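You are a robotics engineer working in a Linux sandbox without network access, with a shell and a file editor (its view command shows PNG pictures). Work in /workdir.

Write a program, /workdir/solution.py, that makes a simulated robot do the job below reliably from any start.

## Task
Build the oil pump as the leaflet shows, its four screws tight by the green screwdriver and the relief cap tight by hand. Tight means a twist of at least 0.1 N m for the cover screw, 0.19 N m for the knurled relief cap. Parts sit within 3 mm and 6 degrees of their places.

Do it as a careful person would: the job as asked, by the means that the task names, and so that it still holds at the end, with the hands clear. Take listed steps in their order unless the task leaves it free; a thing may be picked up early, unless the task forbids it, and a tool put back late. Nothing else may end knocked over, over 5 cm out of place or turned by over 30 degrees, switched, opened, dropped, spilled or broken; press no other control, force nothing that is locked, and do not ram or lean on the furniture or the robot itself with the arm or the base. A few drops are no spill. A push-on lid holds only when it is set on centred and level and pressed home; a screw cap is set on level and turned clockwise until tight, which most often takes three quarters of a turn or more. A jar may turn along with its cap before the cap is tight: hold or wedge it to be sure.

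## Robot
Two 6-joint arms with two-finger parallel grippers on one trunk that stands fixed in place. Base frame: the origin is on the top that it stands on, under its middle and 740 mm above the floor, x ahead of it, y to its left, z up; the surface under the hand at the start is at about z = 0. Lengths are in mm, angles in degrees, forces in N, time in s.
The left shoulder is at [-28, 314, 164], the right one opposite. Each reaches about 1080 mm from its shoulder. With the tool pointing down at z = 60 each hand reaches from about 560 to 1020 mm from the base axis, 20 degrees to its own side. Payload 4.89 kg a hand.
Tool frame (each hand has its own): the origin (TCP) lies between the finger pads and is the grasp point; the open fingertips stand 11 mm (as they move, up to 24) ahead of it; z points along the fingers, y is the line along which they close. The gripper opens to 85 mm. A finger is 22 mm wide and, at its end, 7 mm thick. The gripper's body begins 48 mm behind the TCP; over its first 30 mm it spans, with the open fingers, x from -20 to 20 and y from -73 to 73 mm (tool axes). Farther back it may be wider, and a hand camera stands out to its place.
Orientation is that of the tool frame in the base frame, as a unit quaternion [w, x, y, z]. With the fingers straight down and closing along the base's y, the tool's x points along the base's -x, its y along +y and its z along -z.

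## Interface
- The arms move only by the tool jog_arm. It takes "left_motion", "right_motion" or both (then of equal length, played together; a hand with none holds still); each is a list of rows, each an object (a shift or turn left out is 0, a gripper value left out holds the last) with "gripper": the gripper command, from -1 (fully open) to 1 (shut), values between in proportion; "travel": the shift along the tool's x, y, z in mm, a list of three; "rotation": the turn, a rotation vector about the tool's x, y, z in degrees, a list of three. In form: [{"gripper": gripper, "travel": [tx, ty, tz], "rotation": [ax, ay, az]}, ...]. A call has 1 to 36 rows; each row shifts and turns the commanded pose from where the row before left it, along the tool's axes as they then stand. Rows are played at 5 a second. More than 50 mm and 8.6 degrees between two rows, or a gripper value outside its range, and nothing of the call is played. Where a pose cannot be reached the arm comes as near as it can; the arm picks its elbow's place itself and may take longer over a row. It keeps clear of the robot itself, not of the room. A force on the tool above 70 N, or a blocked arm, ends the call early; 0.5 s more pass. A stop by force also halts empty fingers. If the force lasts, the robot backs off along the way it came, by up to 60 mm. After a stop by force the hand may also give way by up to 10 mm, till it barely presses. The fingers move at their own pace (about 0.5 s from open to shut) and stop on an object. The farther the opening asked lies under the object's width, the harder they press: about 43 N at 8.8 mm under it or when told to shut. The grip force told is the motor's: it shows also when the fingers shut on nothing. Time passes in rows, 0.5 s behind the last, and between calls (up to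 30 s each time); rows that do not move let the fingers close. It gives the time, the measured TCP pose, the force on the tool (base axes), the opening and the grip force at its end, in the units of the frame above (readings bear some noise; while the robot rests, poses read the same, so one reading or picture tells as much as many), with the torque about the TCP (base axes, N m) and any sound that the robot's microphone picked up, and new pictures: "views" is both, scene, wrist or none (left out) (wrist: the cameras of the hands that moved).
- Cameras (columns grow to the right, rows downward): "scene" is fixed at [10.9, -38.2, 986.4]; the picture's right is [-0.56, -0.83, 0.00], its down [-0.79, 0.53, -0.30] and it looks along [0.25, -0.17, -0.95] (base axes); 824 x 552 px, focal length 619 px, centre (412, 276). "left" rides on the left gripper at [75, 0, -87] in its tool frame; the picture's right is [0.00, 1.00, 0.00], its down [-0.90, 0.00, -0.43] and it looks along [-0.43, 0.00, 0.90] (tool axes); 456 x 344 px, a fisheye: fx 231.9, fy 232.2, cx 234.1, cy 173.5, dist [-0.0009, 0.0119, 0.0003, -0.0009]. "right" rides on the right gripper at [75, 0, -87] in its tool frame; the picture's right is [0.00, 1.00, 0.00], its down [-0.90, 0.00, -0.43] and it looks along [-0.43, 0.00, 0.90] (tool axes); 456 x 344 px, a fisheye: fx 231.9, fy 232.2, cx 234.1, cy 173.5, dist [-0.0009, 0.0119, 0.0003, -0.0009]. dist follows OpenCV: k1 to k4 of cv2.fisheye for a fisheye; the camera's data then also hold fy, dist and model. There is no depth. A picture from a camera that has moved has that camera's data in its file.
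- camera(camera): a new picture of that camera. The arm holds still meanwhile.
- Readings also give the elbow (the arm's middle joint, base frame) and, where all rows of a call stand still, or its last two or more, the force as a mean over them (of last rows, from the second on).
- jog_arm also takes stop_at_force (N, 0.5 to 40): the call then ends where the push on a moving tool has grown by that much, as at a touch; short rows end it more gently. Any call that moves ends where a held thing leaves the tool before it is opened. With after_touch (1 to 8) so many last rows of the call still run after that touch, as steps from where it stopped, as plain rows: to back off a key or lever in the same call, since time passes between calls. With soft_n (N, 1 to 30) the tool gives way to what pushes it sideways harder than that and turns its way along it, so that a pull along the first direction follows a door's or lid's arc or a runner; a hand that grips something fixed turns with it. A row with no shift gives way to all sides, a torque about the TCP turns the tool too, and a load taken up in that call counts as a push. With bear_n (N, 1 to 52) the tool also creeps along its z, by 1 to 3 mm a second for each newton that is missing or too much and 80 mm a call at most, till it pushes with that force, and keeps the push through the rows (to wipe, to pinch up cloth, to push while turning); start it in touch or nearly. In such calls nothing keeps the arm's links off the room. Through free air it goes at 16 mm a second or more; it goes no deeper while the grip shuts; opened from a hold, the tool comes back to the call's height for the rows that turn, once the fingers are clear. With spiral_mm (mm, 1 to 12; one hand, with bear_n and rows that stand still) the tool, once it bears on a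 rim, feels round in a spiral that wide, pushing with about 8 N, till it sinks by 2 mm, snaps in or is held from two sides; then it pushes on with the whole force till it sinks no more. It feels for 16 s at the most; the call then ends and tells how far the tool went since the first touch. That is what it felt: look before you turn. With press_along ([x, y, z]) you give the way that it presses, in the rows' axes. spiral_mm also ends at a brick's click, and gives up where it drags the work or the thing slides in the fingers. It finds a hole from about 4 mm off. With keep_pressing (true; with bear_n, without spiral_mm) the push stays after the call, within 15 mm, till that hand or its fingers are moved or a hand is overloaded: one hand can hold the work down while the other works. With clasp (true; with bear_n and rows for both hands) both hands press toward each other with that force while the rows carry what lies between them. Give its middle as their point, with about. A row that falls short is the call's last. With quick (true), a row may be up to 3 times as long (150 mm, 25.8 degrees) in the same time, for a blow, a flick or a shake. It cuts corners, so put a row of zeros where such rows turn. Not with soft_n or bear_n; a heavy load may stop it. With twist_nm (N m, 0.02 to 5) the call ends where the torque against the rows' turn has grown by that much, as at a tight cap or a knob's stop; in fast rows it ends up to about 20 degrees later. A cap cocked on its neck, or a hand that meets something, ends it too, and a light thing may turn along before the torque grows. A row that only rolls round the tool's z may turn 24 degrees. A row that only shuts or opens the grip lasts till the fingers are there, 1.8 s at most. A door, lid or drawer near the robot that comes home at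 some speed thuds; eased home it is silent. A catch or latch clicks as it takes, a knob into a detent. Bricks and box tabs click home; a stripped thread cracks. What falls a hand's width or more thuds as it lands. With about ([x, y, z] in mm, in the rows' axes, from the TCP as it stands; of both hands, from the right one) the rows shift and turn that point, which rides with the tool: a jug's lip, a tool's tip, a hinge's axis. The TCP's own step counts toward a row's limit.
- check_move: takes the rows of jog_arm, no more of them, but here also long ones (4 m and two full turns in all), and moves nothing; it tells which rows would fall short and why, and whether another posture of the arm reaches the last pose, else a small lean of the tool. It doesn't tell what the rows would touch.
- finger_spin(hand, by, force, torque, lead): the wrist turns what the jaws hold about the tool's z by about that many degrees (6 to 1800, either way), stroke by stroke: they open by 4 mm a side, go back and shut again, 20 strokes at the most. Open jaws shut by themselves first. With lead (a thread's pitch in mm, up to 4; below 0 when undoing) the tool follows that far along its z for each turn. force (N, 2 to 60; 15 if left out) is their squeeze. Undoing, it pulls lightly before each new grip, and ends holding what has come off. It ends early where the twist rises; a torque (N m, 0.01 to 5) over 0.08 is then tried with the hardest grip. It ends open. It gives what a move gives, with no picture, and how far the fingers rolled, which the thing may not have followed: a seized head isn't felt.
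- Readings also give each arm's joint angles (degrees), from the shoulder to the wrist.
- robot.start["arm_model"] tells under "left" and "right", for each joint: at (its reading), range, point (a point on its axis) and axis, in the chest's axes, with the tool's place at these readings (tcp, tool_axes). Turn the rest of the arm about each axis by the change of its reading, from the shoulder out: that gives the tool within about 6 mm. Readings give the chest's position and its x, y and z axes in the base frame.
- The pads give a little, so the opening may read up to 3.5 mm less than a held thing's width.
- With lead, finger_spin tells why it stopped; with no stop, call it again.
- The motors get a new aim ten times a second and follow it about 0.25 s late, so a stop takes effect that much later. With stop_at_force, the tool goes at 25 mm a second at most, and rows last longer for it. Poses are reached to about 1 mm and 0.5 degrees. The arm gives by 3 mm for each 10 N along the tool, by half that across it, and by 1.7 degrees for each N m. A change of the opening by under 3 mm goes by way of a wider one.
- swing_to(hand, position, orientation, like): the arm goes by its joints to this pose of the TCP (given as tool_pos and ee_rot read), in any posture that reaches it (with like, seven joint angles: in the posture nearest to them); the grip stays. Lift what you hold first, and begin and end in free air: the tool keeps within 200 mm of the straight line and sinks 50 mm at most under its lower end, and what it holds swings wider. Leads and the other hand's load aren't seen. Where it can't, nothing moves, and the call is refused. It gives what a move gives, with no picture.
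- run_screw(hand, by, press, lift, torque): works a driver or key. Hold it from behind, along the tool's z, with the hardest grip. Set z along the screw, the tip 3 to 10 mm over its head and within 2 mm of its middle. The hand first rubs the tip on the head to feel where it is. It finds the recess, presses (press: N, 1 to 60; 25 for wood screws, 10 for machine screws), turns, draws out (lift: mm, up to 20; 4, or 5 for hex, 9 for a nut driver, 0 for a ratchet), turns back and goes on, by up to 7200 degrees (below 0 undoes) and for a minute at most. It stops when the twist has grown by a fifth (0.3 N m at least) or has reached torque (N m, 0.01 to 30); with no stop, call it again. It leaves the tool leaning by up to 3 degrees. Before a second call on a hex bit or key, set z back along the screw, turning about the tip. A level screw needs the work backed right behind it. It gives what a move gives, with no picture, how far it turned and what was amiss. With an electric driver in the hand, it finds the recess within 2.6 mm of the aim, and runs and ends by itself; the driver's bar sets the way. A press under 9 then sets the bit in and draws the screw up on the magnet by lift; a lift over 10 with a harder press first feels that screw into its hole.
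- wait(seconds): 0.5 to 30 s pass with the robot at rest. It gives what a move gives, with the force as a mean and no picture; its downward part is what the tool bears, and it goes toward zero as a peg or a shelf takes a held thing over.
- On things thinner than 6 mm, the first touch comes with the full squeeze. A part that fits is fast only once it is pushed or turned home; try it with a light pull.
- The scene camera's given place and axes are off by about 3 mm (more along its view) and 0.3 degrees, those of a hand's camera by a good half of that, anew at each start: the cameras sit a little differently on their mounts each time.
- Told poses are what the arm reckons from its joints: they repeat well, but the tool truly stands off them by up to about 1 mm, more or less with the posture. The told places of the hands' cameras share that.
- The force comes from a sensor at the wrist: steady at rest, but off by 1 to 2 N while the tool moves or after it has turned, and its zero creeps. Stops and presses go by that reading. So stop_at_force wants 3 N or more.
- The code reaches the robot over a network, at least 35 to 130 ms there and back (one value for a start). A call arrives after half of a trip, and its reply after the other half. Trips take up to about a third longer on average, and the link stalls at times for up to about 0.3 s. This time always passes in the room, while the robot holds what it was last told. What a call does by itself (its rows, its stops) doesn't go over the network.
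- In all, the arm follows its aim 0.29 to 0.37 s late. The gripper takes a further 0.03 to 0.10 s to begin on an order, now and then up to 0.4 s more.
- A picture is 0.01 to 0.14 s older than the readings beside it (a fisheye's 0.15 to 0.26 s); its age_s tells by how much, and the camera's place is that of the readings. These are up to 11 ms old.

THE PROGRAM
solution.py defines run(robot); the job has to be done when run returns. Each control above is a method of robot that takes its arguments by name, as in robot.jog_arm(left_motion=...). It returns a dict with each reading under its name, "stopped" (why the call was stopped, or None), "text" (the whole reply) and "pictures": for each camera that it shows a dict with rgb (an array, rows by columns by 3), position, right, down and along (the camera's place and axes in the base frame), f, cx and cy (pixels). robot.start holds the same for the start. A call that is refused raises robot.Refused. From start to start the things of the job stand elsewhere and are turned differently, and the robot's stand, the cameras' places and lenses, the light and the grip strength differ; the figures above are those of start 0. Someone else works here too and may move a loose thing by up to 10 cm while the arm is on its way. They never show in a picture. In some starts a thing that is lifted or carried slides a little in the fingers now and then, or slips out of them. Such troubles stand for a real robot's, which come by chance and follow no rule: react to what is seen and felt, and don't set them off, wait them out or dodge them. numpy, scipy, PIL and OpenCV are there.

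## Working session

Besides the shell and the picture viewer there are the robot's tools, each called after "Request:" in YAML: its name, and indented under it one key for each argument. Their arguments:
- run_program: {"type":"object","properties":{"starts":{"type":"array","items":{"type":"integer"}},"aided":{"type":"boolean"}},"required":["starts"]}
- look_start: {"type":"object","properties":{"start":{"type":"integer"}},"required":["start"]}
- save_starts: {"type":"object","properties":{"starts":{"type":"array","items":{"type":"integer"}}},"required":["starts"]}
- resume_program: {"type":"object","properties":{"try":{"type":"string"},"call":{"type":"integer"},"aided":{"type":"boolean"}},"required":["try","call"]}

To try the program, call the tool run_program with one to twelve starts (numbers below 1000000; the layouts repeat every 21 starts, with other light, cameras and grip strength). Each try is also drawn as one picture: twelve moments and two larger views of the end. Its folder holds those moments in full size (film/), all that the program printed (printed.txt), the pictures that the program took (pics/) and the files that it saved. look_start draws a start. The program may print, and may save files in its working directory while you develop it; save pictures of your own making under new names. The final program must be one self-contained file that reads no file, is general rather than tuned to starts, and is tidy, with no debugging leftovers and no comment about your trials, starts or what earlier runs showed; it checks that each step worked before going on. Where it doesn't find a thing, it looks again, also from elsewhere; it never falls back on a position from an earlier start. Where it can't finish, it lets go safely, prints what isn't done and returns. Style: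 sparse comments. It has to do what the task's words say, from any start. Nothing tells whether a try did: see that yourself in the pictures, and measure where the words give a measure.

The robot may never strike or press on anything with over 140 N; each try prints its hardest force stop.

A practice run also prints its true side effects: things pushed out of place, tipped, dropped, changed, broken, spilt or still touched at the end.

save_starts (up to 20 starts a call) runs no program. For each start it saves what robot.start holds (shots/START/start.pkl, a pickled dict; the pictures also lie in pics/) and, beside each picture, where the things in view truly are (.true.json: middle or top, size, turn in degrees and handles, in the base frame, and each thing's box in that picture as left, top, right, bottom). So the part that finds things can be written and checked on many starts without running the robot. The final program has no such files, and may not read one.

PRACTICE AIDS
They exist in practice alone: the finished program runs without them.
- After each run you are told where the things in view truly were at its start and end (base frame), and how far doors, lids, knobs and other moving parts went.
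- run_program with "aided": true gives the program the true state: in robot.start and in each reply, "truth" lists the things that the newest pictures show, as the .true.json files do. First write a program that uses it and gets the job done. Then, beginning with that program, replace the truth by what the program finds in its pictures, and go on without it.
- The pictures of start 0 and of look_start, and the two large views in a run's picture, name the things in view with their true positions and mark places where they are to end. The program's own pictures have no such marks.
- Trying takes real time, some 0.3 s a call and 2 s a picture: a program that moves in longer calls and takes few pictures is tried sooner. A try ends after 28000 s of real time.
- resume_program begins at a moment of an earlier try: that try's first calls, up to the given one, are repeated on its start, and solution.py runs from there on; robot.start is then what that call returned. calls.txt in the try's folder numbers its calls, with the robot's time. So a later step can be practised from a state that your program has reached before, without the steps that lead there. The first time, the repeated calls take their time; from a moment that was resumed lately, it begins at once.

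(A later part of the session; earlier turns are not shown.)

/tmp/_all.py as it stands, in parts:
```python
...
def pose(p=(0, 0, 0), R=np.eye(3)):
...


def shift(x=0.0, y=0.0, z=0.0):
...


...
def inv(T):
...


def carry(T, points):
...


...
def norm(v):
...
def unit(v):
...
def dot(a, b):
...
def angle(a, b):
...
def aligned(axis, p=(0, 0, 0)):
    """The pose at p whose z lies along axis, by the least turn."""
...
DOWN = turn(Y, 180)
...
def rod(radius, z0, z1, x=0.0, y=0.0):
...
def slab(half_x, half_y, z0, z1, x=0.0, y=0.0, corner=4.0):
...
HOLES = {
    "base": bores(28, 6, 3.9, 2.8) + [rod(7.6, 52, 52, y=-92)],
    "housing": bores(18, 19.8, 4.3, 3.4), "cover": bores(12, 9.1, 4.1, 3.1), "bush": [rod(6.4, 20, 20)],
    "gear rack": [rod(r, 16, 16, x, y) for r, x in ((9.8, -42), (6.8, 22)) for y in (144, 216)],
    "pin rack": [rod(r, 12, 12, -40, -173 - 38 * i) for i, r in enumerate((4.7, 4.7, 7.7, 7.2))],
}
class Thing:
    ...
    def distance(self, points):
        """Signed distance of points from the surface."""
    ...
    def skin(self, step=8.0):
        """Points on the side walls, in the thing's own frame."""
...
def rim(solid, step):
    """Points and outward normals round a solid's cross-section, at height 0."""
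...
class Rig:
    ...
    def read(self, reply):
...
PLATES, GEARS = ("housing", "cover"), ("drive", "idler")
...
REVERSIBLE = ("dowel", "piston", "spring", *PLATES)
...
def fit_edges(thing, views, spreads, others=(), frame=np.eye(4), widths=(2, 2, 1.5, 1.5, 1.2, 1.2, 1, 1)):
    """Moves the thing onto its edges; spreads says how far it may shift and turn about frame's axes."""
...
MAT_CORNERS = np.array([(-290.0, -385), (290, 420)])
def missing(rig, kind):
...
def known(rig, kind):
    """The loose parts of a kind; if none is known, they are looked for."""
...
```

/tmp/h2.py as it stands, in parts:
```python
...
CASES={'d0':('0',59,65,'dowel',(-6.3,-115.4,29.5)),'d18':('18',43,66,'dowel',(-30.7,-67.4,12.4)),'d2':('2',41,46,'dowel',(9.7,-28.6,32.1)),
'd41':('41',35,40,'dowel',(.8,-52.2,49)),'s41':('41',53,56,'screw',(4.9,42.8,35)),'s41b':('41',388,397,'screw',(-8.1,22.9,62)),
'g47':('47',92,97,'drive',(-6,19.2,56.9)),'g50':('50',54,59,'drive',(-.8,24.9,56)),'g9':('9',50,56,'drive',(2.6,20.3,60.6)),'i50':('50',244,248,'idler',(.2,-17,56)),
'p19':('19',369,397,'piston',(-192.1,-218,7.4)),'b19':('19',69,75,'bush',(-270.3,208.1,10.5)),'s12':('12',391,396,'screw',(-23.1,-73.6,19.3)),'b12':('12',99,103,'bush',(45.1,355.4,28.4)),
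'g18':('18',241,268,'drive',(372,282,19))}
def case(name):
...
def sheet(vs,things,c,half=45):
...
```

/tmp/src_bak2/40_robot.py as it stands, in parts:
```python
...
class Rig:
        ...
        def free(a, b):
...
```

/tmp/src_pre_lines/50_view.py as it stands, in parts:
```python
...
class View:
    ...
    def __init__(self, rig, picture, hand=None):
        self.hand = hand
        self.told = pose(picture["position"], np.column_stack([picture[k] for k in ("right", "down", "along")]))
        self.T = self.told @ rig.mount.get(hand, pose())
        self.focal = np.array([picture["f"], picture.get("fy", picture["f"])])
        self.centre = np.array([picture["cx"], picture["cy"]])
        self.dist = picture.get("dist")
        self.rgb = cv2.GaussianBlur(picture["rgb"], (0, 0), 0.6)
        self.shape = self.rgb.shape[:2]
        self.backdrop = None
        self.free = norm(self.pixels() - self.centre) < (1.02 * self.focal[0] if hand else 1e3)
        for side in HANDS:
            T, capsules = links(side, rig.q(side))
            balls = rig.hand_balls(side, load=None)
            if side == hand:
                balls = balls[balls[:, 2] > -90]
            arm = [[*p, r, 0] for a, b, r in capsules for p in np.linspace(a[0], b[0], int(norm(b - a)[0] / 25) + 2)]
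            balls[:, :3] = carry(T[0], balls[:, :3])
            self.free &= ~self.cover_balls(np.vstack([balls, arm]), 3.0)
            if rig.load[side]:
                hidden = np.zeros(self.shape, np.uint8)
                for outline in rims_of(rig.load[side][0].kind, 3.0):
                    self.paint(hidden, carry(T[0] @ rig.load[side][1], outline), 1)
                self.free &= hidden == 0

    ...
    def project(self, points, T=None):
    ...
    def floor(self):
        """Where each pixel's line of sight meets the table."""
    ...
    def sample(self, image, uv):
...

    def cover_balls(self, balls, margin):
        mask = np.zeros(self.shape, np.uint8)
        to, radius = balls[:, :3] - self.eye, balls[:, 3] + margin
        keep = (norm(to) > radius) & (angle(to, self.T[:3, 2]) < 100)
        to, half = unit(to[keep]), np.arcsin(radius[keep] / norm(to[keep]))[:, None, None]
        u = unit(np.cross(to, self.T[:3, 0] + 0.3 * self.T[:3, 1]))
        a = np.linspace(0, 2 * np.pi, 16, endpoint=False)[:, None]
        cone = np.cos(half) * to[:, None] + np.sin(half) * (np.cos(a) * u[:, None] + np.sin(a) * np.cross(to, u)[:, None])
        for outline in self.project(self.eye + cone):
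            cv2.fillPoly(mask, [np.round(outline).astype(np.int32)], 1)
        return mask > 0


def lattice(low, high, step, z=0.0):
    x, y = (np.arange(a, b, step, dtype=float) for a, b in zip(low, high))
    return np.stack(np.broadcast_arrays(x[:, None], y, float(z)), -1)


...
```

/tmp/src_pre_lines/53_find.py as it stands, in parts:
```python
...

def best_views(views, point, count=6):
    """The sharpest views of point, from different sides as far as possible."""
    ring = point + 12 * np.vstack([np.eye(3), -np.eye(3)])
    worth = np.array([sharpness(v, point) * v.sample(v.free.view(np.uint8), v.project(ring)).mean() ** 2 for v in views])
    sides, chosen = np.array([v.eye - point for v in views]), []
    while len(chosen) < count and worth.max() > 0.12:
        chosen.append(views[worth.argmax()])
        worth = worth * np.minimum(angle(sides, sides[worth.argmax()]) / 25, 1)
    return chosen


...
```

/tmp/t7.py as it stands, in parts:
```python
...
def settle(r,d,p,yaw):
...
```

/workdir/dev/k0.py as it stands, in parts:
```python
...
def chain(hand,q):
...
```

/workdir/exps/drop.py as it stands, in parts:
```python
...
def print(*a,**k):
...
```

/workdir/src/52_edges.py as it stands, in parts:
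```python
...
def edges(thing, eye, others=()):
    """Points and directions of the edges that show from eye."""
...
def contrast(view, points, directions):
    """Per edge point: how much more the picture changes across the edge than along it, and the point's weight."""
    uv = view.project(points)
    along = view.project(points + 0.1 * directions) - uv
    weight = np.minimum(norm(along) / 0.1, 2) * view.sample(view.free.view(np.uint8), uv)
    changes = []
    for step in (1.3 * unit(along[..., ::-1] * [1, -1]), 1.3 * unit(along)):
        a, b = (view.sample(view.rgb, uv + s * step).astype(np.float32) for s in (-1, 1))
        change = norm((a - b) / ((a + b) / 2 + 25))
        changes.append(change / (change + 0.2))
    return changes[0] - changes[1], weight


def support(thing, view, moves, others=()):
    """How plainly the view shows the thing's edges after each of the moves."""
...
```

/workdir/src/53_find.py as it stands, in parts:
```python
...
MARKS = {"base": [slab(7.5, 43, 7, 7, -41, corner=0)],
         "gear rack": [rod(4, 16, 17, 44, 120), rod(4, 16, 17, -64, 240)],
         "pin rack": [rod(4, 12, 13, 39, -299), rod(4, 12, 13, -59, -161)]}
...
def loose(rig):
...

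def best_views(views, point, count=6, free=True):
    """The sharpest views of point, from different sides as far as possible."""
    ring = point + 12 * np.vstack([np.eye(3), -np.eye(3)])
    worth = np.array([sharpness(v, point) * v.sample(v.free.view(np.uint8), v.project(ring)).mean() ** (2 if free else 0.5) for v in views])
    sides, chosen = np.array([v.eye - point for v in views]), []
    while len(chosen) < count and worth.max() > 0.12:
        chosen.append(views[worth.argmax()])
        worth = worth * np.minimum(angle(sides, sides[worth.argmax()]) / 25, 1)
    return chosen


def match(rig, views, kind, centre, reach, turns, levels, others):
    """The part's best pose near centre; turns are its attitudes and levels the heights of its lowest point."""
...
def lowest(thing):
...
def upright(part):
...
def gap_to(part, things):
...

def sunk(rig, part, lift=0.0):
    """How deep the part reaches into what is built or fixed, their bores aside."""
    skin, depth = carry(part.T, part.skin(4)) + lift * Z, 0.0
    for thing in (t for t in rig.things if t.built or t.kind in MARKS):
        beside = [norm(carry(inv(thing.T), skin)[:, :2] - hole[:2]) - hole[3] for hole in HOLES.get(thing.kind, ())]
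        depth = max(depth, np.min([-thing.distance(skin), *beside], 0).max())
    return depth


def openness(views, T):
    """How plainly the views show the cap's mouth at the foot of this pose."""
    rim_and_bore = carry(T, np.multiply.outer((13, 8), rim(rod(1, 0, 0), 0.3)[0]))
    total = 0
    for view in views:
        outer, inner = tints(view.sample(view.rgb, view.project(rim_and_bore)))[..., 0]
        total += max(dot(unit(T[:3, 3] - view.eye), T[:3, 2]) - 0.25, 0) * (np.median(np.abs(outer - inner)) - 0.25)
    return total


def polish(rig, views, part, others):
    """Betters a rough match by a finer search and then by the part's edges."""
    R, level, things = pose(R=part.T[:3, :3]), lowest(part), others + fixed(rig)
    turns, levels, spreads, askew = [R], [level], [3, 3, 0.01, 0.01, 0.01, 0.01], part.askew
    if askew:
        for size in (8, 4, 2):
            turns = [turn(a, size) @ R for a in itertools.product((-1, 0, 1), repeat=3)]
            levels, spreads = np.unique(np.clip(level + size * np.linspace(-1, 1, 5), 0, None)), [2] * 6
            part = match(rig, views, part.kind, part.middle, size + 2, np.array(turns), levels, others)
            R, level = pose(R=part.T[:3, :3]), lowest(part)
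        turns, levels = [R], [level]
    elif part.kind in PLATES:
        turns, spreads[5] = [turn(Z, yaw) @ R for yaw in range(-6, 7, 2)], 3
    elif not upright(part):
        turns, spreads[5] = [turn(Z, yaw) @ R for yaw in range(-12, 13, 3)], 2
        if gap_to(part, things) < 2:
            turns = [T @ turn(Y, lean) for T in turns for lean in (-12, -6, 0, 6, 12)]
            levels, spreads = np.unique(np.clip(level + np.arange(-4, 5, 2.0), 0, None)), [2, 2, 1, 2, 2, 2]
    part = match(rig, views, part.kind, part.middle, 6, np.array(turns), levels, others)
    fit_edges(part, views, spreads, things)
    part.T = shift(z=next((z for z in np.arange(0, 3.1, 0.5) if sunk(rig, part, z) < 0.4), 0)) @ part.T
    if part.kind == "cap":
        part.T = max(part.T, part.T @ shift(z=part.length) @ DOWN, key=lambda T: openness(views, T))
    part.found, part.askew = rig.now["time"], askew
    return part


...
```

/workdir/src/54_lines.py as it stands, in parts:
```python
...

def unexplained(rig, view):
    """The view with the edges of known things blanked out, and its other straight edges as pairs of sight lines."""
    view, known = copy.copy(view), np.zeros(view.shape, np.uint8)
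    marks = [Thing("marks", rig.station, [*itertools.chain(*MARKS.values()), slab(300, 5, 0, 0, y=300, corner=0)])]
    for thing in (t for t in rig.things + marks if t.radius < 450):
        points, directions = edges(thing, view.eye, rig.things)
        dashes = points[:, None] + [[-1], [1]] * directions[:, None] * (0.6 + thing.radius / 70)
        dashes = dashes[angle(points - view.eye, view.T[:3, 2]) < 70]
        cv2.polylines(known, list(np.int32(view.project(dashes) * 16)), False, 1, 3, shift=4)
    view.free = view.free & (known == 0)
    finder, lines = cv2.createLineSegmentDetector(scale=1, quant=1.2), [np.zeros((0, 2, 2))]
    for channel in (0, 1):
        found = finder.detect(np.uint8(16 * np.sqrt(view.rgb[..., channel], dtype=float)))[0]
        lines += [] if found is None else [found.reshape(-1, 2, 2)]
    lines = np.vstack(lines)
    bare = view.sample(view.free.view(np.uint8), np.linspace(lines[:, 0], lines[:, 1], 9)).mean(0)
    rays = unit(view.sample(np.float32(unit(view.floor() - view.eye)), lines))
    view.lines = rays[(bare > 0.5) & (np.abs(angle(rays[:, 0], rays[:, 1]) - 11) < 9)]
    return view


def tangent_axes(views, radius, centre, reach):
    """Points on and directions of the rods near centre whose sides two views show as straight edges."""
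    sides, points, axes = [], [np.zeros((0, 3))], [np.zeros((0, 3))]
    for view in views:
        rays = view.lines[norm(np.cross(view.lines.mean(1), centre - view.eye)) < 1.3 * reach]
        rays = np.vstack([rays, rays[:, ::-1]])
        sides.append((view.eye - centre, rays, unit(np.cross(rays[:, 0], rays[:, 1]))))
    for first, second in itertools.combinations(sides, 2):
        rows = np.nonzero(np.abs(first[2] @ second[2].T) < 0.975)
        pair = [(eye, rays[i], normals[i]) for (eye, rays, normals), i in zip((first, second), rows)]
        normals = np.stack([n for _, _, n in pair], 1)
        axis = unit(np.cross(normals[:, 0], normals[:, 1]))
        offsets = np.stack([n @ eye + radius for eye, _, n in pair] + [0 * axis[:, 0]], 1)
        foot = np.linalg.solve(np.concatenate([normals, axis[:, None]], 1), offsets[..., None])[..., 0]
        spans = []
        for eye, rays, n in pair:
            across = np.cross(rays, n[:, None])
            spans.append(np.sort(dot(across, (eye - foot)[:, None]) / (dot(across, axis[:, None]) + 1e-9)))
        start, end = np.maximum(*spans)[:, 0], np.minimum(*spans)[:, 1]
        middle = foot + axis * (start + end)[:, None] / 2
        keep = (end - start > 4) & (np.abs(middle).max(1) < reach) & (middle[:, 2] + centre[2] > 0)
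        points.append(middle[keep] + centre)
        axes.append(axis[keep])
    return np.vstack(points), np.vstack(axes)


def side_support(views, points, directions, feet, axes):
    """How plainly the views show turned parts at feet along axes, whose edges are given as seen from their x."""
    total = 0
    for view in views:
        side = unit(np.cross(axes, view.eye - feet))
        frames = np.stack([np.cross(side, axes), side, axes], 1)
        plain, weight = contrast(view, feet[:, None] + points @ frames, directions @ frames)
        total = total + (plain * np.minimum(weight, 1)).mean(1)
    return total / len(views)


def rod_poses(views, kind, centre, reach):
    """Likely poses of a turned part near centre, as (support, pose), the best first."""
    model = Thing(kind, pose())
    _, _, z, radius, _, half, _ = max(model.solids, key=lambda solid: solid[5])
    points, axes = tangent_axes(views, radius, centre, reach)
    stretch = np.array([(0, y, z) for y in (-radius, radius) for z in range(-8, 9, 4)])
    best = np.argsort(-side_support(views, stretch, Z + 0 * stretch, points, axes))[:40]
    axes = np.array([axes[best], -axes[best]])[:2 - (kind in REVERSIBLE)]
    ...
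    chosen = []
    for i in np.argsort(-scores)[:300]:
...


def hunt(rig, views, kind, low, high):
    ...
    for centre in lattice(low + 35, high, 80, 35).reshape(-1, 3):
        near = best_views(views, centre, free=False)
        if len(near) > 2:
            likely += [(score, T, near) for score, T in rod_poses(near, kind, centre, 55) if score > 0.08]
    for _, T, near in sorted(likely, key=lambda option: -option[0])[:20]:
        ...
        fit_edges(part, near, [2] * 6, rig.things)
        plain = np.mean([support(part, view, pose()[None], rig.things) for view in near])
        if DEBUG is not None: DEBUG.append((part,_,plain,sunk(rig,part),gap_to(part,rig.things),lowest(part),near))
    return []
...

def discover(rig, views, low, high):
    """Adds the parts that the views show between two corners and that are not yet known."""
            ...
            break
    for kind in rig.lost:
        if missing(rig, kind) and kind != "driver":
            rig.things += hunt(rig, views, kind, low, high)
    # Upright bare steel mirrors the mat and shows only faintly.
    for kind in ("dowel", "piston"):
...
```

View /tmp/o.png

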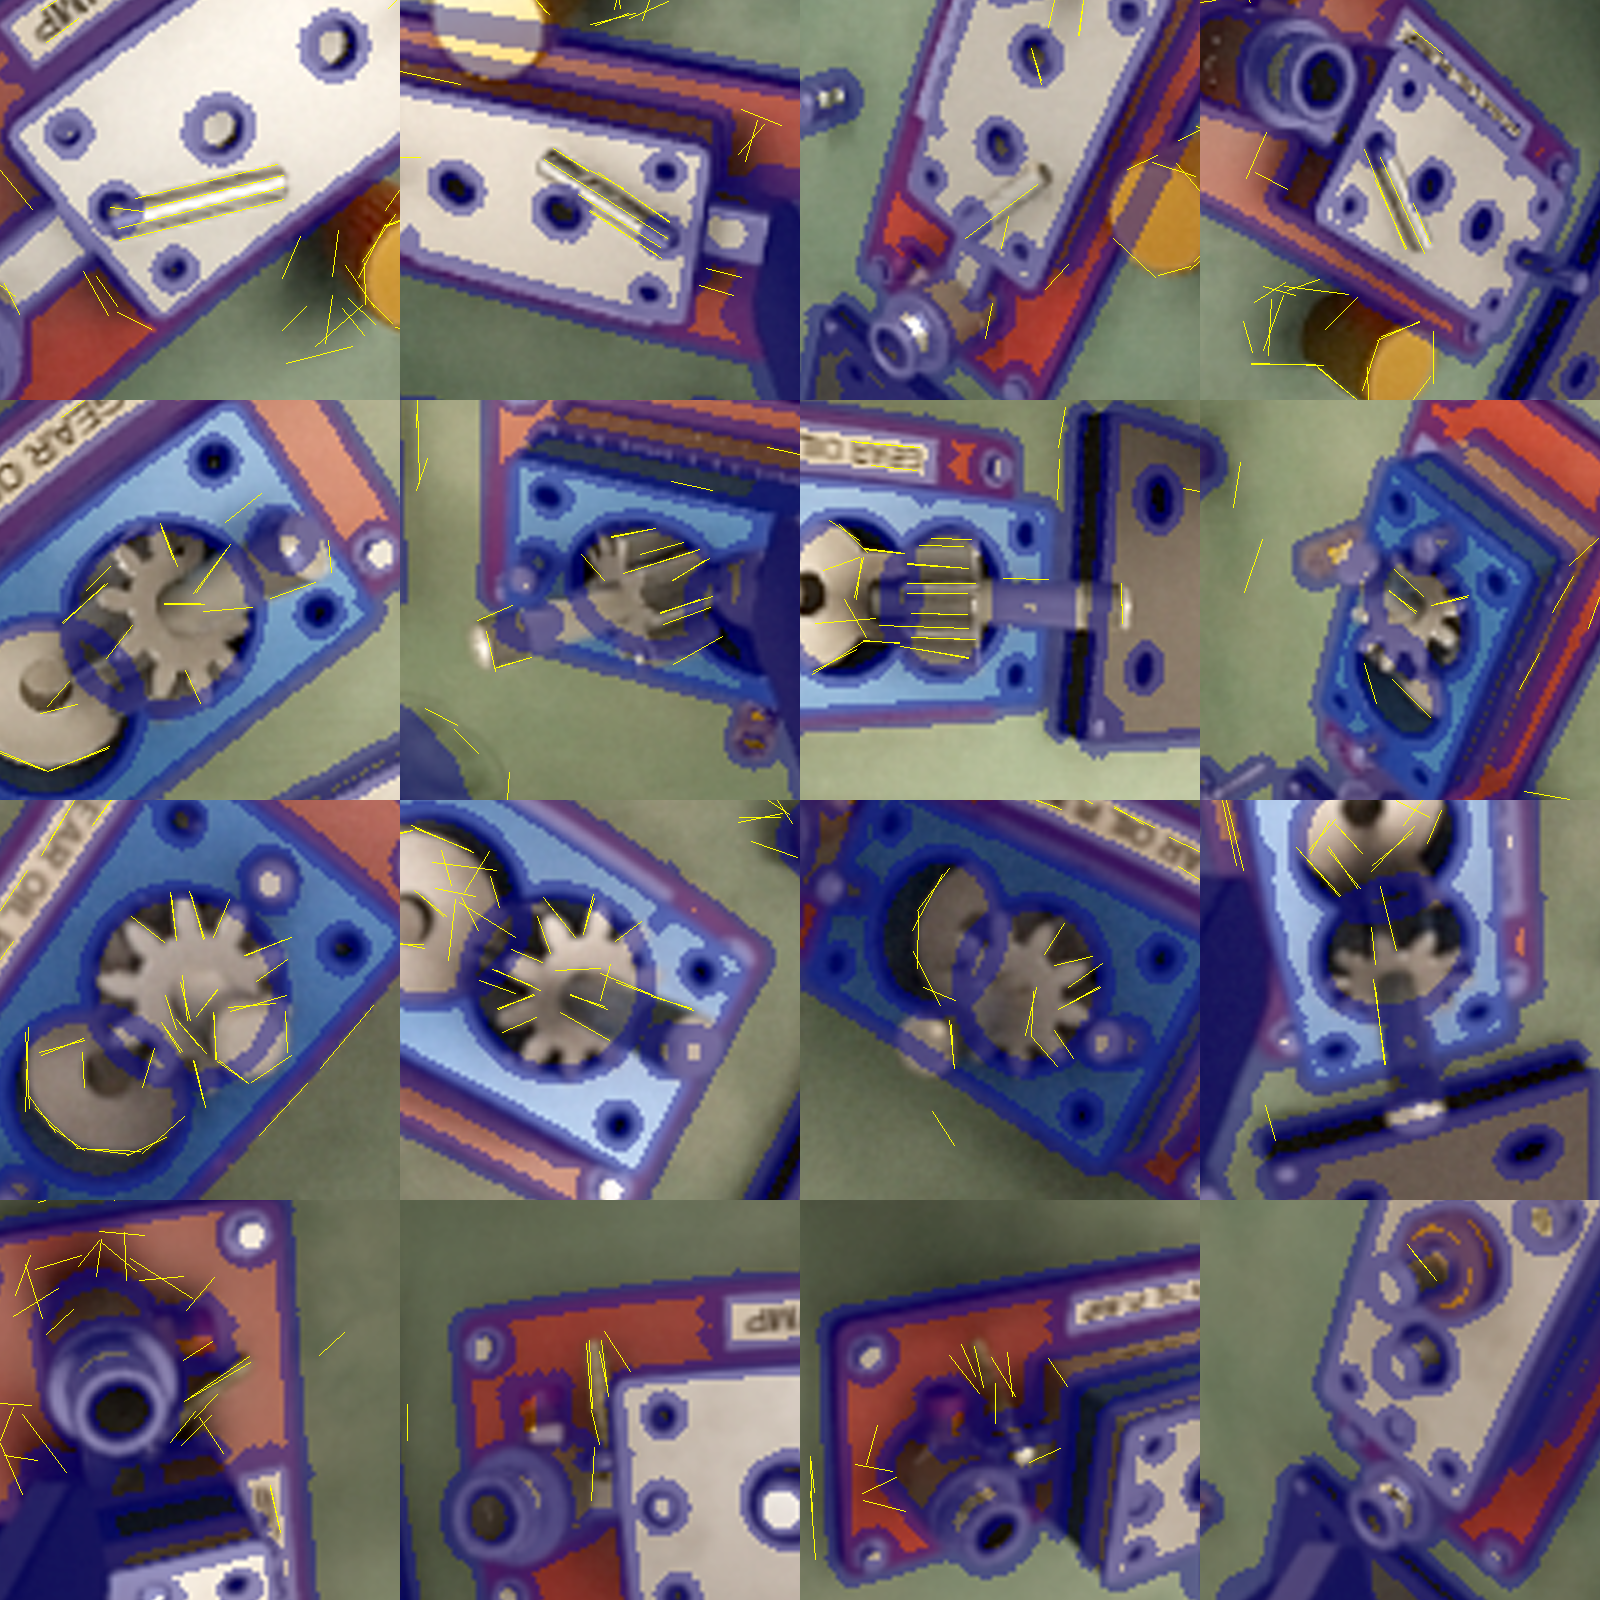

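```bash
cd /workdir && export OMP_NUM_THREADS=1 && python3 - <<'E'
def sub(f,a,b):
    s=open(f).read();assert s.count(a)==1,(f,a,s.count(a));open(f,'w').write(s.replace(a,b))
F='src/54_lines.py';E='src/52_edges.py';V='src/50_view.py'
sub(E,'''    weight = np.minimum(norm(along) / 0.1, 2) * view.sample(view.free.view(np.uint8), uv)
    changes = []
''','''    weight = np.minimum(norm(along) / 0.1, 2) * view.sample(view.free.view(np.uint8), uv)
    changes = []
''')
sub(E,'''    return changes[0] - changes[1], weight
''','''    return (changes[0] - changes[1]) * view.fresh(uv, along), weight
''')
sub(V,'''        self.backdrop = None
''','''        self.backdrop = self.known = None
''')
sub(V,'''    def cover_balls(''','''    def fresh(self, uv, along):
        """Whether edges at these pixels that run in these directions are not those of known things."""
        if self.known is None:
            return True
        column, row = np.moveaxis(np.clip(uv + 0.5, 0, np.array(self.shape[::-1]) - 1).astype(int), -1, 0)
        return self.known[sector(along), row, column] == 0

    def cover_balls(''')
sub(V,'''def lattice(''','''def sector(along):
    """In which twelfth of a half turn each direction in a picture lies."""
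    return np.floor(np.arctan2(along[..., 1], along[..., 0]) * 12 / np.pi).astype(int) % 12


def lattice(''')
s=open(F).read();i=s.index('def unexplained(');j=s.index('def tangent_axes(')
s=s[:i]+'''def unexplained(rig, view):
    """The view with the edges of known things left out, and its other straight edges as pairs of sight lines."""
    view, dashes = copy.copy(view), []
    marks = Thing("marks", rig.station, [*itertools.chain(*MARKS.values()), slab(300, 5, 0, 0, y=300, corner=0)])
    for thing in (t for t in rig.things + [marks] if t.radius < 450):
        points, directions = edges(thing, view.eye, rig.things)
        shown = angle(points - view.eye, view.T[:3, 2]) < 70
        dashes.append(points[shown, None] + [[-1], [1]] * directions[shown, None] * (0.6 + thing.radius / 70))
    dashes = view.project(np.vstack(dashes))
    view.known = np.zeros((12, *view.shape), np.uint8)
    for i, layer in enumerate(view.known):
        alike = (sector(dashes[:, 1] - dashes[:, 0]) - i + 1) % 12 < 3
        cv2.polylines(layer, list(np.int32(dashes[alike] * 16)), False, 1, 3, shift=4)
    finder, lines = cv2.createLineSegmentDetector(scale=1, quant=1.2), [np.zeros((0, 2, 2))]
    for channel in (0, 1):
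        found = finder.detect(np.uint8(16 * np.sqrt(view.rgb[..., channel], dtype=float)))[0]
        lines += [] if found is None else [found.reshape(-1, 2, 2)]
    lines = np.vstack(lines)
    uv = np.linspace(lines[:, 0], lines[:, 1], 9)
    bare = view.fresh(uv, uv[-1] - uv[0]) * view.sample(view.free.view(np.uint8), uv)
    rays = unit(view.sample(np.float32(unit(view.floor() - view.eye)), lines))
    view.lines = rays[(bare.mean(0) > 0.5) & (np.abs(angle(rays[:, 0], rays[:, 1]) - 11) < 9)]
    return view


'''+s[j:]
s=s.replace('if score > 0.08]','if score > 0.04]').replace("best_views(views, centre, free=False)","best_views(views, centre)")
s=s.replace("DEBUG.append((part,_,plain,sunk(rig,part),gap_to(part,rig.things),lowest(part),near))","DEBUG.append((part,_,plain,sunk(rig,part),gap_to(part,rig.things),lowest(part),near,match(rig, near, kind, part.middle, 0, pose(R=part.T[:3, :3])[None], [lowest(part)], loose(rig)).quality))")
open(F,'w').write(s)
sub('src/53_find.py','count=6, free=True)','count=6)');sub('src/53_find.py','** (2 if free else 0.5) for','** 2 for')
s=open('/tmp/h3.py').read().replace("lo,near in","lo,near,q in").replace("low %.1f'%(","low %.1f q %.2f'%(").replace("gap,lo),","gap,lo,q),").replace("[:5]:","[:4]:");open('/tmp/h3.py','w').write(s)
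E
./mk.sh /dev/null; python3 /tmp/h3.py d0 d2 d41 g47 g50 g9 i50 s41b s12
```

```text
d0 ('dowel', (-6.3, -115.4, 29.5)) 6 7s lines [147, 255, 221, 99]
     [  -6.2 -114.4   27.2] 0 err 2.5 first 0.11 plain 0.18 sunk 0.4 gap -0.4 low 6.1 q -0.18 6
     [  -6.5 -113.9   26.8] 178 err 3.1 first 0.12 plain 0.18 sunk 0.8 gap -0.8 low 5.6 q -0.18 6
     [  -5.1 -115.    26.6] 4 err 3.2 first 0.09 plain 0.17 sunk 1.2 gap -1.2 low 5.3 q -0.19 6
     [  -6.3 -114.1   29.2] 178 err 1.3 first 0.07 plain 0.15 sunk 0.0 gap 1.6 low 8.0 q -0.15 6
d2 ('dowel', (9.7, -28.6, 32.1)) 5 7s lines [344, 260, 201, 207]
     [ 11.4 -30.3  33.1] 90 err 2.6 first 0.16 plain 0.18 sunk 0.0 gap 1.0 low 28.9 q -0.29 5
     [ 10.2 -29.2  25.2] 88 err 7.0 first 0.18 plain 0.13 sunk 6.9 gap -7.2 low 20.7 q -0.21 5
     [ 109.9 -128.4   81.1] 86 err 149.7 first 0.11 plain 0.12 sunk 0.0 gap 50.5 low 75.7 q -0.94 4
     [ 12.8 -23.6  25.3] 91 err 9.0 first 0.16 plain 0.12 sunk 6.9 gap -7.0 low 20.9 q -0.30 5
d41 ('dowel', (0.8, -52.2, 49)) 5 5s lines [294, 216, 163, 215]
     [  0.3 -51.5  48.2] 178 err 1.2 first 0.10 plain 0.14 sunk 0.4 gap -0.4 low 27.6 q 0.10 5
     [  0.2 -51.6  47.7] 1 err 1.5 first 0.11 plain 0.14 sunk 0.9 gap -0.9 low 27.2 q 0.09 5
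     [  0.4 -51.4  41.5] 0 err 7.5 first 0.08 plain 0.12 sunk 2.9 gap -6.7 low 21.0 q 0.01 5
     [  0.  -51.4  53.7] 1 err 4.8 first 0.10 plain 0.10 sunk 0.0 gap 5.1 low 33.1 q -0.11 5
g47 ('drive', (-6, 19.2, 56.9)) 5 3s lines [370, 417, 325, 402]
g50 ('drive', (-0.8, 24.9, 56)) 5 10s lines [268, 276, 171, 306]
     [ -3.4 -10.   40.6] 44 err 38.2 first 0.05 plain 0.10 sunk 10.4 gap -10.4 low 11.5 q -1.75 5
     [ 3.3 -6.4 28.6] 45 err 41.8 first 0.05 plain 0.09 sunk 9.8 gap -10.4 low -0.7 q -1.75 5
     [ 0.8  9.7 43.9] 46 err 19.5 first 0.05 plain 0.07 sunk 10.5 gap -10.5 low 14.8 q -1.66 5
     [ 0.3 -7.2 31.4] 44 err 40.5 first 0.05 plain 0.07 sunk 10.3 gap -10.3 low 2.1 q -1.80 5
g9 ('drive', (2.6, 20.3, 60.6)) 6 11s lines [247, 281, 236, 155]
     [ 2.9 20.3 59.8] 18 err 0.8 first 0.05 plain 0.12 sunk 0.5 gap -9.0 low 25.5 q -1.23 6
     [ 3.  20.  59.1] 17 err 1.6 first 0.07 plain 0.12 sunk 1.0 gap -8.9 low 24.8 q -1.35 6
     [ 3.1 19.8 59.9] 19 err 1.0 first 0.07 plain 0.12 sunk 0.6 gap -9.0 low 25.7 q -1.28 6
     [ 2.7 19.6 58.3] 18 err 2.4 first 0.05 plain 0.11 sunk 1.7 gap -8.8 low 24.1 q -1.34 6
i50 ('idler', (0.2, -17, 56)) 4 8s lines [304, 347, 158, 240]
     [  0.3 -17.4  55.6] 34 err 0.6 first 0.09 plain 0.11 sunk 1.6 gap -9.0 low 31.2 q -0.71 4
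     [  0.1 -16.7  56.4] 33 err 0.5 first 0.06 plain 0.11 sunk 0.7 gap -9.0 low 31.9 q -0.73 4
     [-64.3 -19.5  -0.7] 3 err 86.0 first 0.04 plain 0.10 sunk 2.4 gap -2.4 low -26.5 q -0.75 4
     [  0.6 -17.9  56.6] 37 err 1.2 first 0.08 plain 0.10 sunk 2.3 gap -9.0 low 32.8 q -0.71 4
s41b ('screw', (-8.1, 22.9, 62)) 9 11s lines [280, 150, 207, 305]
     [20.3  9.1 57. ] 89 err 32.0 first 0.11 plain 0.16 sunk 5.8 gap -5.8 low 51.7 q -0.92 6
     [20.3 26.  57.2] 90 err 28.9 first 0.12 plain 0.16 sunk 3.9 gap -5.6 low 51.5 q -0.97 6
     [20.2 19.4 57.4] 89 err 28.9 first 0.11 plain 0.15 sunk 5.9 gap -5.9 low 52.1 q -0.91 6
     [-41.3   8.3   8. ] 91 err 65.1 first 0.09 plain 0.14 sunk 3.4 gap -3.4 low 2.1 q -2.62 6
s12 ('screw', (-23.1, -73.6, 19.3)) 5 7s lines [145, 110, 131, 167]
     [-24.1 -76.4  10.2] 112 err 9.6 first 0.05 plain 0.09 sunk 3.5 gap -3.5 low -3.0 q -0.49 4
     [ 104.9 -139.9   80.3] 89 err 156.5 first 0.06 plain 0.08 sunk 0.0 gap 57.2 low 74.5 q -1.00 5
     [-22.5 -73.3  17.8] 65 err 1.6 first 0.05 plain 0.08 sunk 0.6 gap -0.6 low 6.5 q -0.11 4
     [  98.9 -143.8   90.9] 99 err 157.9 first 0.06 plain 0.08 sunk 0.0 gap 67.6 low 81.7 q -1.02 5
```

```bash
cd /workdir && export OMP_NUM_THREADS=1 && cp /tmp/src_pre_lines/52_edges.py /tmp/src_pre_lines/50_view.py src/ && python3 - <<'E'
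F='src/54_lines.py'
s=open(F).read();i=s.index('def unexplained(');j=s.index('def tangent_axes(')
s=s[:i]+'''def doubled(along):
    """Directions in a picture as unit vectors of twice their angle, so that opposite ones are alike."""
    x, y = np.moveaxis(unit(along), -1, 0)
    return np.stack([x * x - y * y, 2 * x * y], -1)


def agreement(view, uv, along):
    """How well the unexplained edges at these pixels run in these directions (0 to 1)."""
    return np.maximum(dot(view.sample(view.grain, uv), doubled(along)), 0) ** 2


def unexplained(rig, view):
    """The view with the directions of its edges, those of known things left out, and its straight ones as sight lines."""
    view, dashes = copy.copy(view), []
    root = np.sqrt(view.rgb + np.float32(4))
    gx, gy = (cv2.Scharr(root, -1, *order) for order in ((1, 0), (0, 1)))
    tensor = cv2.GaussianBlur(np.dstack([dot(gy, gy) - dot(gx, gx), -2 * dot(gx, gy), dot(gx, gx) + dot(gy, gy)]), (0, 0), 0.6)
    view.grain = tensor[..., :2] / (tensor[..., 2:] + NOISE * np.median(tensor[view.free, 2])) * view.free[..., None]
    marks = Thing("marks", rig.station, [*itertools.chain(*MARKS.values()), slab(300, 5, 0, 0, y=300, corner=0)])
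    for thing in (t for t in rig.things + [marks] if t.radius < 450):
        points, directions = edges(thing, view.eye, rig.things)
        shown = angle(points - view.eye, view.T[:3, 2]) < 70
        dashes.append(points[shown, None] + [[-1], [1]] * directions[shown, None] * (0.6 + thing.radius / 70))
    dashes = view.project(np.vstack(dashes))
    ways, seen = doubled(dashes[:, 1] - dashes[:, 0]), unit(view.grain)
    for way in doubled(rim(rod(1, 0, 0), 0.26)[0][:12, :2]):
        known = cv2.polylines(np.zeros(view.shape, np.uint8), list(np.int32(dashes[ways @ way > 0.95] * 16)), False, 1, 3, shift=4)
        view.grain[(known > 0) & (seen @ way > 0.7)] = 0
    finder = cv2.createLineSegmentDetector(scale=1, quant=1.2)
    lines = [finder.detect(np.uint8(15 * root[..., channel]))[0] for channel in (0, 1)]
    lines = np.vstack([found.reshape(-1, 2, 2) for found in lines if found is not None])
    plain = agreement(view, np.linspace(lines[:, 0], lines[:, 1], 9), lines[:, 1] - lines[:, 0]).mean(0)
    rays = unit(view.sample(np.float32(unit(view.floor() - view.eye)), lines))
    view.lines = rays[(plain > 0.15) & (np.abs(angle(rays[:, 0], rays[:, 1]) - 11) < 9)]
    return view
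NOISE=5


'''+s[j:]
i=s.index('def side_support(');j=s.index('def rod_poses(')
s=s[:i]+'''def plainness(view, points, directions):
    """How plainly unexplained edges run along each row of points."""
    uv = view.project(points)
    along = view.project(points + 0.1 * directions) - uv
    return (agreement(view, uv, along) * norm(along)).sum(-1) / (norm(along).sum(-1) + 0.1)


def side_support(views, points, directions, feet, axes):
    """How plainly the views show turned parts at feet along axes, whose edges are given as seen from their x."""
    total = 0
    for view in views:
        side = unit(np.cross(axes, view.eye - feet))
        frames = np.stack([np.cross(side, axes), side, axes], 1)
        total = total + np.array([plainness(view, feet[:, None] + points[half] @ frames, directions[half] @ frames)
                                  for half in (points[:, 1] < 0, points[:, 1] > 0)])
    return np.sqrt(total.prod(0)) / len(views)


'''+s[j:]
s=s.replace("np.mean([support(part, view, pose()[None], rig.things) for view in near])","np.mean([plainness(view, *edges(part, view.eye, rig.things)) for view in near])").replace("score > 0.04","score > 0.1")
open(F,'w').write(s)
E
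./mk.sh /dev/null; python3 /tmp/h3.py d0 d2 d41 g47 g50 g9 i50 s41b s12
```

```text
d0 ('dowel', (-6.3, -115.4, 29.5)) 6 6s lines [128, 224, 197, 82]
     [  -6.2 -114.4   26.9] 1 err 2.8 first 0.25 plain 0.33 sunk 0.7 gap -0.7 low 5.8 q -0.19 6
     [  -6.5 -113.9   26.9] 178 err 3.0 first 0.24 plain 0.32 sunk 0.7 gap -0.7 low 5.7 q -0.16 6
     [  -5.1 -115.    26.9] 4 err 2.9 first 0.21 plain 0.32 sunk 0.8 gap -0.8 low 5.6 q -0.19 6
     [  -6.1 -114.1   28.3] 1 err 1.7 first 0.19 plain 0.31 sunk 0.0 gap 0.7 low 7.2 q -0.13 6
d2 ('dowel', (9.7, -28.6, 32.1)) 5 5s lines [294, 225, 183, 188]
     [  9.2 -28.7  30. ] 90 err 2.2 first 0.38 plain 0.38 sunk 2.1 gap -2.2 low 25.7 q -0.18 5
     [  9.  -28.8  29.9] 89 err 2.3 first 0.38 plain 0.37 sunk 2.2 gap -2.4 low 25.5 q -0.18 5
     [ 12.6 -22.9  30.5] 90 err 6.6 first 0.34 plain 0.36 sunk 1.7 gap -1.7 low 26.2 q -0.26 5
     [ 12.1 -23.7  30.5] 89 err 5.7 first 0.35 plain 0.36 sunk 1.7 gap -1.7 low 26.2 q -0.25 5
d41 ('dowel', (0.8, -52.2, 49)) 5 5s lines [267, 187, 155, 184]
     [  0.3 -51.5  48. ] 179 err 1.4 first 0.24 plain 0.29 sunk 0.6 gap -0.6 low 27.4 q 0.11 5
     [  0.3 -51.5  47.8] 0 err 1.5 first 0.26 plain 0.29 sunk 0.7 gap -0.7 low 27.3 q 0.10 5
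     [  0.4 -51.4  42.2] 178 err 6.8 first 0.21 plain 0.26 sunk 3.0 gap -6.2 low 21.6 q 0.03 5
     [  0.4 -51.6  41.9] 0 err 7.1 first 0.21 plain 0.26 sunk 3.1 gap -6.3 low 21.4 q 0.01 5
g47 ('drive', (-6, 19.2, 56.9)) 5 3s lines [367, 419, 316, 362]
     [11.3 16.3 66.4] 147 err 19.9 first 0.11 plain 0.11 sunk 5.1 gap -8.4 low 35.1 q -1.07 3
     [ 8.7  2.7 52.1] 141 err 22.6 first 0.10 plain 0.07 sunk 5.9 gap -8.8 low 22.4 q -1.22 3
g50 ('drive', (-0.8, 24.9, 56)) 5 7s lines [241, 268, 178, 266]
     [ 2.9 -7.  30.1] 44 err 41.3 first 0.15 plain 0.27 sunk 10.3 gap -10.4 low 0.8 q -1.83 5
     [ 2.1 -4.3 32.4] 48 err 37.6 first 0.15 plain 0.22 sunk 10.3 gap -10.3 low 3.4 q -1.89 5
     [ 1.6  2.  37.9] 47 err 29.3 first 0.16 plain 0.20 sunk 9.9 gap -10.5 low 8.9 q -1.98 5
     [ 2.  -0.3 34.7] 44 err 33.1 first 0.15 plain 0.20 sunk 10.3 gap -10.4 low 5.5 q -2.01 5
g9 ('drive', (2.6, 20.3, 60.6)) 6 7s lines [227, 250, 225, 114]
     [ 3.  20.1 59.2] 17 err 1.5 first 0.15 plain 0.21 sunk 1.0 gap -8.8 low 24.9 q -1.31 6
     [ 3.  19.7 59.7] 19 err 1.2 first 0.14 plain 0.20 sunk 0.7 gap -9.0 low 25.5 q -1.32 6
     [ 3.2 16.9 59.2] 22 err 3.7 first 0.12 plain 0.16 sunk 2.6 gap -8.9 low 25.4 q -1.39 6
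     [ 3.2 20.5 60.8] 14 err 0.7 first 0.11 plain 0.16 sunk 1.3 gap -9.0 low 26.3 q -1.09 6
i50 ('idler', (0.2, -17, 56)) 4 7s lines [264, 339, 148, 219]
     [-64.6 -19.9  -0.3] 1 err 85.9 first 0.14 plain 0.23 sunk 2.2 gap -2.2 low -26.0 q -0.75 4
     [  0.2 -17.4  55.5] 34 err 0.7 first 0.20 plain 0.21 sunk 1.6 gap -9.0 low 31.0 q -0.71 4
     [  1.5 -18.   52.3] 34 err 4.0 first 0.14 plain 0.21 sunk 2.8 gap -9.0 low 27.9 q -0.96 4
     [  0.2 -16.8  56.2] 33 err 0.3 first 0.16 plain 0.20 sunk 0.7 gap -9.0 low 31.7 q -0.74 4
s41b ('screw', (-8.1, 22.9, 62)) 9 9s lines [233, 144, 188, 280]
     [-8.3 23.4 60.8] 83 err 1.3 first 0.27 plain 0.32 sunk 3.0 gap -4.4 low 55.6 q 0.26 6
     [-40.7   8.1   4.1] 102 err 68.1 first 0.22 plain 0.29 sunk 3.5 gap -3.5 low -5.4 q -2.56 6
     [-40.5  10.9   6.2] 100 err 65.6 first 0.23 plain 0.29 sunk 3.4 gap -3.4 low -2.6 q -2.20 6
     [-41.3  18.6   8.4] 92 err 63.2 first 0.24 plain 0.26 sunk 3.3 gap -3.3 low 2.2 q -1.67 6
s12 ('screw', (-23.1, -73.6, 19.3)) 5 5s lines [134, 117, 124, 147]
     [-22.6 -73.6  19. ] 71 err 0.5 first 0.14 plain 0.18 sunk 1.1 gap -1.1 low 9.5 q -0.19 4
     [-20.  -72.9  20.6] 65 err 3.4 first 0.15 plain 0.17 sunk 0.0 gap 2.3 low 9.3 q -0.09 4
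     [-20.9 -73.7  15.9] 54 err 4.0 first 0.14 plain 0.17 sunk 3.5 gap -3.5 low 1.6 q -0.24 4
     [-24.2 -73.8  18.8] 114 err 1.2 first 0.14 plain 0.16 sunk 1.4 gap -1.4 low 5.3 q -0.25 4
```

```bash
cd /workdir && export OMP_NUM_THREADS=1 && python3 - <<'E'
def sub(f,a,b):
    s=open(f).read();assert s.count(a)==1,(f,a,s.count(a));open(f,'w').write(s.replace(a,b))
F='src/54_lines.py';G='src/53_find.py'
s=open(G).read();i=s.index('def sunk(');j=s.index('def openness(')
s=s[:i]+'''def depth(rig, points):
    """How deep points lie in the table or in what is built or fixed, their bores aside."""
    deepest = -points[..., 2]
    for thing in (t for t in rig.things if t.built or t.kind in MARKS):
        beside = [norm(carry(inv(thing.T), points)[..., :2] - hole[:2]) - hole[3] for hole in HOLES.get(thing.kind, ())]
        deepest = np.maximum(deepest, np.min([-thing.distance(points), *beside], 0))
    return deepest


def sunk(rig, part, lift=0.0):
    return max(depth(rig, carry(part.T, part.skin(4)) + lift * Z).max(), 0)


'''+s[j:]
open(G,'w').write(s)
sub(G,'''def polish(rig, views, part, others):''','''def settle(rig, views, part):
    """Lifts a newly found part out of what it rests on, and tells the cap's ends apart."""
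    part.T = shift(z=next((z for z in np.arange(0, 3.1, 0.5) if sunk(rig, part, z) < 0.4), 0)) @ part.T
    if part.kind == "cap":
        part.T = max(part.T, part.T @ shift(z=part.length) @ DOWN, key=lambda T: openness(views, T))
    part.found = rig.now["time"]
    return part


def polish(rig, views, part, others):''')
sub(G,'''    part.T = shift(z=next((z for z in np.arange(0, 3.1, 0.5) if sunk(rig, part, z) < 0.4), 0)) @ part.T
    if part.kind == "cap":
        part.T = max(part.T, part.T @ shift(z=part.length) @ DOWN, key=lambda T: openness(views, T))
    part.found, part.askew = rig.now["time"], askew
    return part
''','''    part.askew = askew
    return settle(rig, views, part)
''')
s=open(F).read();i=s.index('def rod_poses(');j=s.index('def discover(')
s=s[:i]+'''def rod_poses(rig, views, kind, centre, reach):
    """Likely poses of a turned part near centre, as (support, pose), the best first."""
    model = Thing(kind, pose())
    _, _, z, radius, _, half, _ = max(model.solids, key=lambda solid: solid[5])
    points, axes = tangent_axes(views, radius, centre, reach)
    stretch = np.array([(0, y, z) for y in (-radius, radius) for z in range(-8, 9, 4)])
    clear = depth(rig, points) < 2.5 - radius
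    best = np.argsort(-clear * side_support(views, stretch, Z + 0 * stretch, points, axes))[:min(clear.sum(), 80)]
    axes = np.array([axes[best], -axes[best]])[:2 - (kind in REVERSIBLE)]
    feet = points[best] - np.arange(z - half, z + half, 1.5)[:, None, None, None] * axes
    feet, axes = (np.broadcast_to(a, feet.shape).reshape(-1, 3) for a in (feet, axes))
    clear = depth(rig, feet + np.linspace(0, model.length, 6)[:, None, None] * axes).max(0) < 2
    feet, axes = feet[clear], axes[clear]
    scores = side_support(views, *(e[::2] for e in edges(model, 500 * X + z * Z)), feet, axes)
    chosen = []
    for i in np.argsort(-scores)[:300]:
        if all(norm(feet[i] - feet[j]) + angle(axes[i], axes[j]) / 3 > 6 for j in chosen):
            chosen.append(i)
    return [(scores[i], aligned(axes[i], feet[i])) for i in chosen[:8]]


def hunt(rig, views, kind, low, high):
    """Where a lost part may be that its colour does not give away, as (plainness, part), the plainest first."""
    views, likely, found = [unexplained(rig, view) for view in views], [], []
    for centre in lattice(low + 35, high, 80, 35).reshape(-1, 3):
        near = best_views(views, centre)
        if len(near) > 2:
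            likely += [(score, T, near) for score, T in rod_poses(rig, near, kind, centre, 55) if score > 0.08]
    for _, T, near in sorted(likely, key=lambda option: -option[0])[:30]:
        part = Thing(kind, T)
        fit_edges(part, near, [2] * 6, rig.things)
        if angle(part.axis, Z) < 5 or kind in REVERSIBLE and angle(part.axis, Z) > 175:
            part.T = pose(part.middle) @ shift(z=-part.length / 2)
        part.askew = not upright(part)
        settle(rig, near, part)
        if sunk(rig, part) < 2.5 + 2 * (kind in GEARS) and min(gap_to(part, rig.things), lowest(part)) < 2.5:
            part.quality = match(rig, near, kind, part.middle, 0, pose(R=part.T[:3, :3])[None], [lowest(part)], loose(rig)).quality
            part.first,part.near=_,near
            found.append((np.mean([plainness(view, *edges(part, view.eye, rig.things)) for view in near]), part))
    return sorted(found, key=lambda option: -option[0])


'''+s[j:]
s=s.replace('''    for kind in rig.lost:
        if missing(rig, kind) and kind != "driver":
            rig.things += hunt(rig, views, kind, low, high)
''','')
open(F,'w').write(s)
E
./mk.sh /dev/null; cat > /tmp/h3.py <<'E'
import sys;sys.path.insert(0,'/tmp')
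from h2 import *
rows=[]
for name in sys.argv[1:]:
    r,vs,kind,c,ls=case(name);t0=time.time();low,high=MAT_CORNERS+r.station[:2,3]
    D=hunt(r,vs,kind,np.maximum(c[:2]-155,low),np.minimum(c[:2]+155,high))
    print(name,CASES[name][3:],len(vs),'%.0fs'%(time.time()-t0))
    for plain,p in D[:1]+[d for d in D[1:] if norm(d[1].middle-c)>12][:2]:
        print('    ',carry(inv(r.station),p.middle),int(angle(p.axis,Z)),'err %.1f first %.2f plain %.2f sunk %.1f low %.1f q %.2f'%(norm(p.middle-c),p.first,plain,sunk(r,p),lowest(p),p.quality),len(p.near))
    rows.append(sheet(vs,[d[1] for d in D[:1]],c))
cv2.imwrite('/tmp/o.png',np.vstack(rows)[...,::-1])
E
python3 /tmp/h3.py d0 d2 d41 g47 g50 g9 i50 s41b s12 s41 b12
```

```text
Traceback (most recent call last):
  File "/tmp/h3.py", line 6, in <module>
    D=hunt(r,vs,kind,np.maximum(c[:2]-155,low),np.minimum(c[:2]+155,high))
  File "/tmp/_all.py", line 1482, in hunt
    likely += [(score, T, near) for score, T in rod_poses(rig, near, kind, centre, 55) if score > 0.08]
                                                ~~~~~~~~~^^^^^^^^^^^^^^^^^^^^^^^^^^^^^
  File "/tmp/_all.py", line 1462, in rod_poses
    best = np.argsort(-clear * side_support(views, stretch, Z + 0 * stretch, points, axes))[:min(clear.sum(), 80)]
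                      ^^^^^^
TypeError: The numpy boolean negative, the `-` operator, is not supported, use the `~` operator or the logical_not function instead.
```

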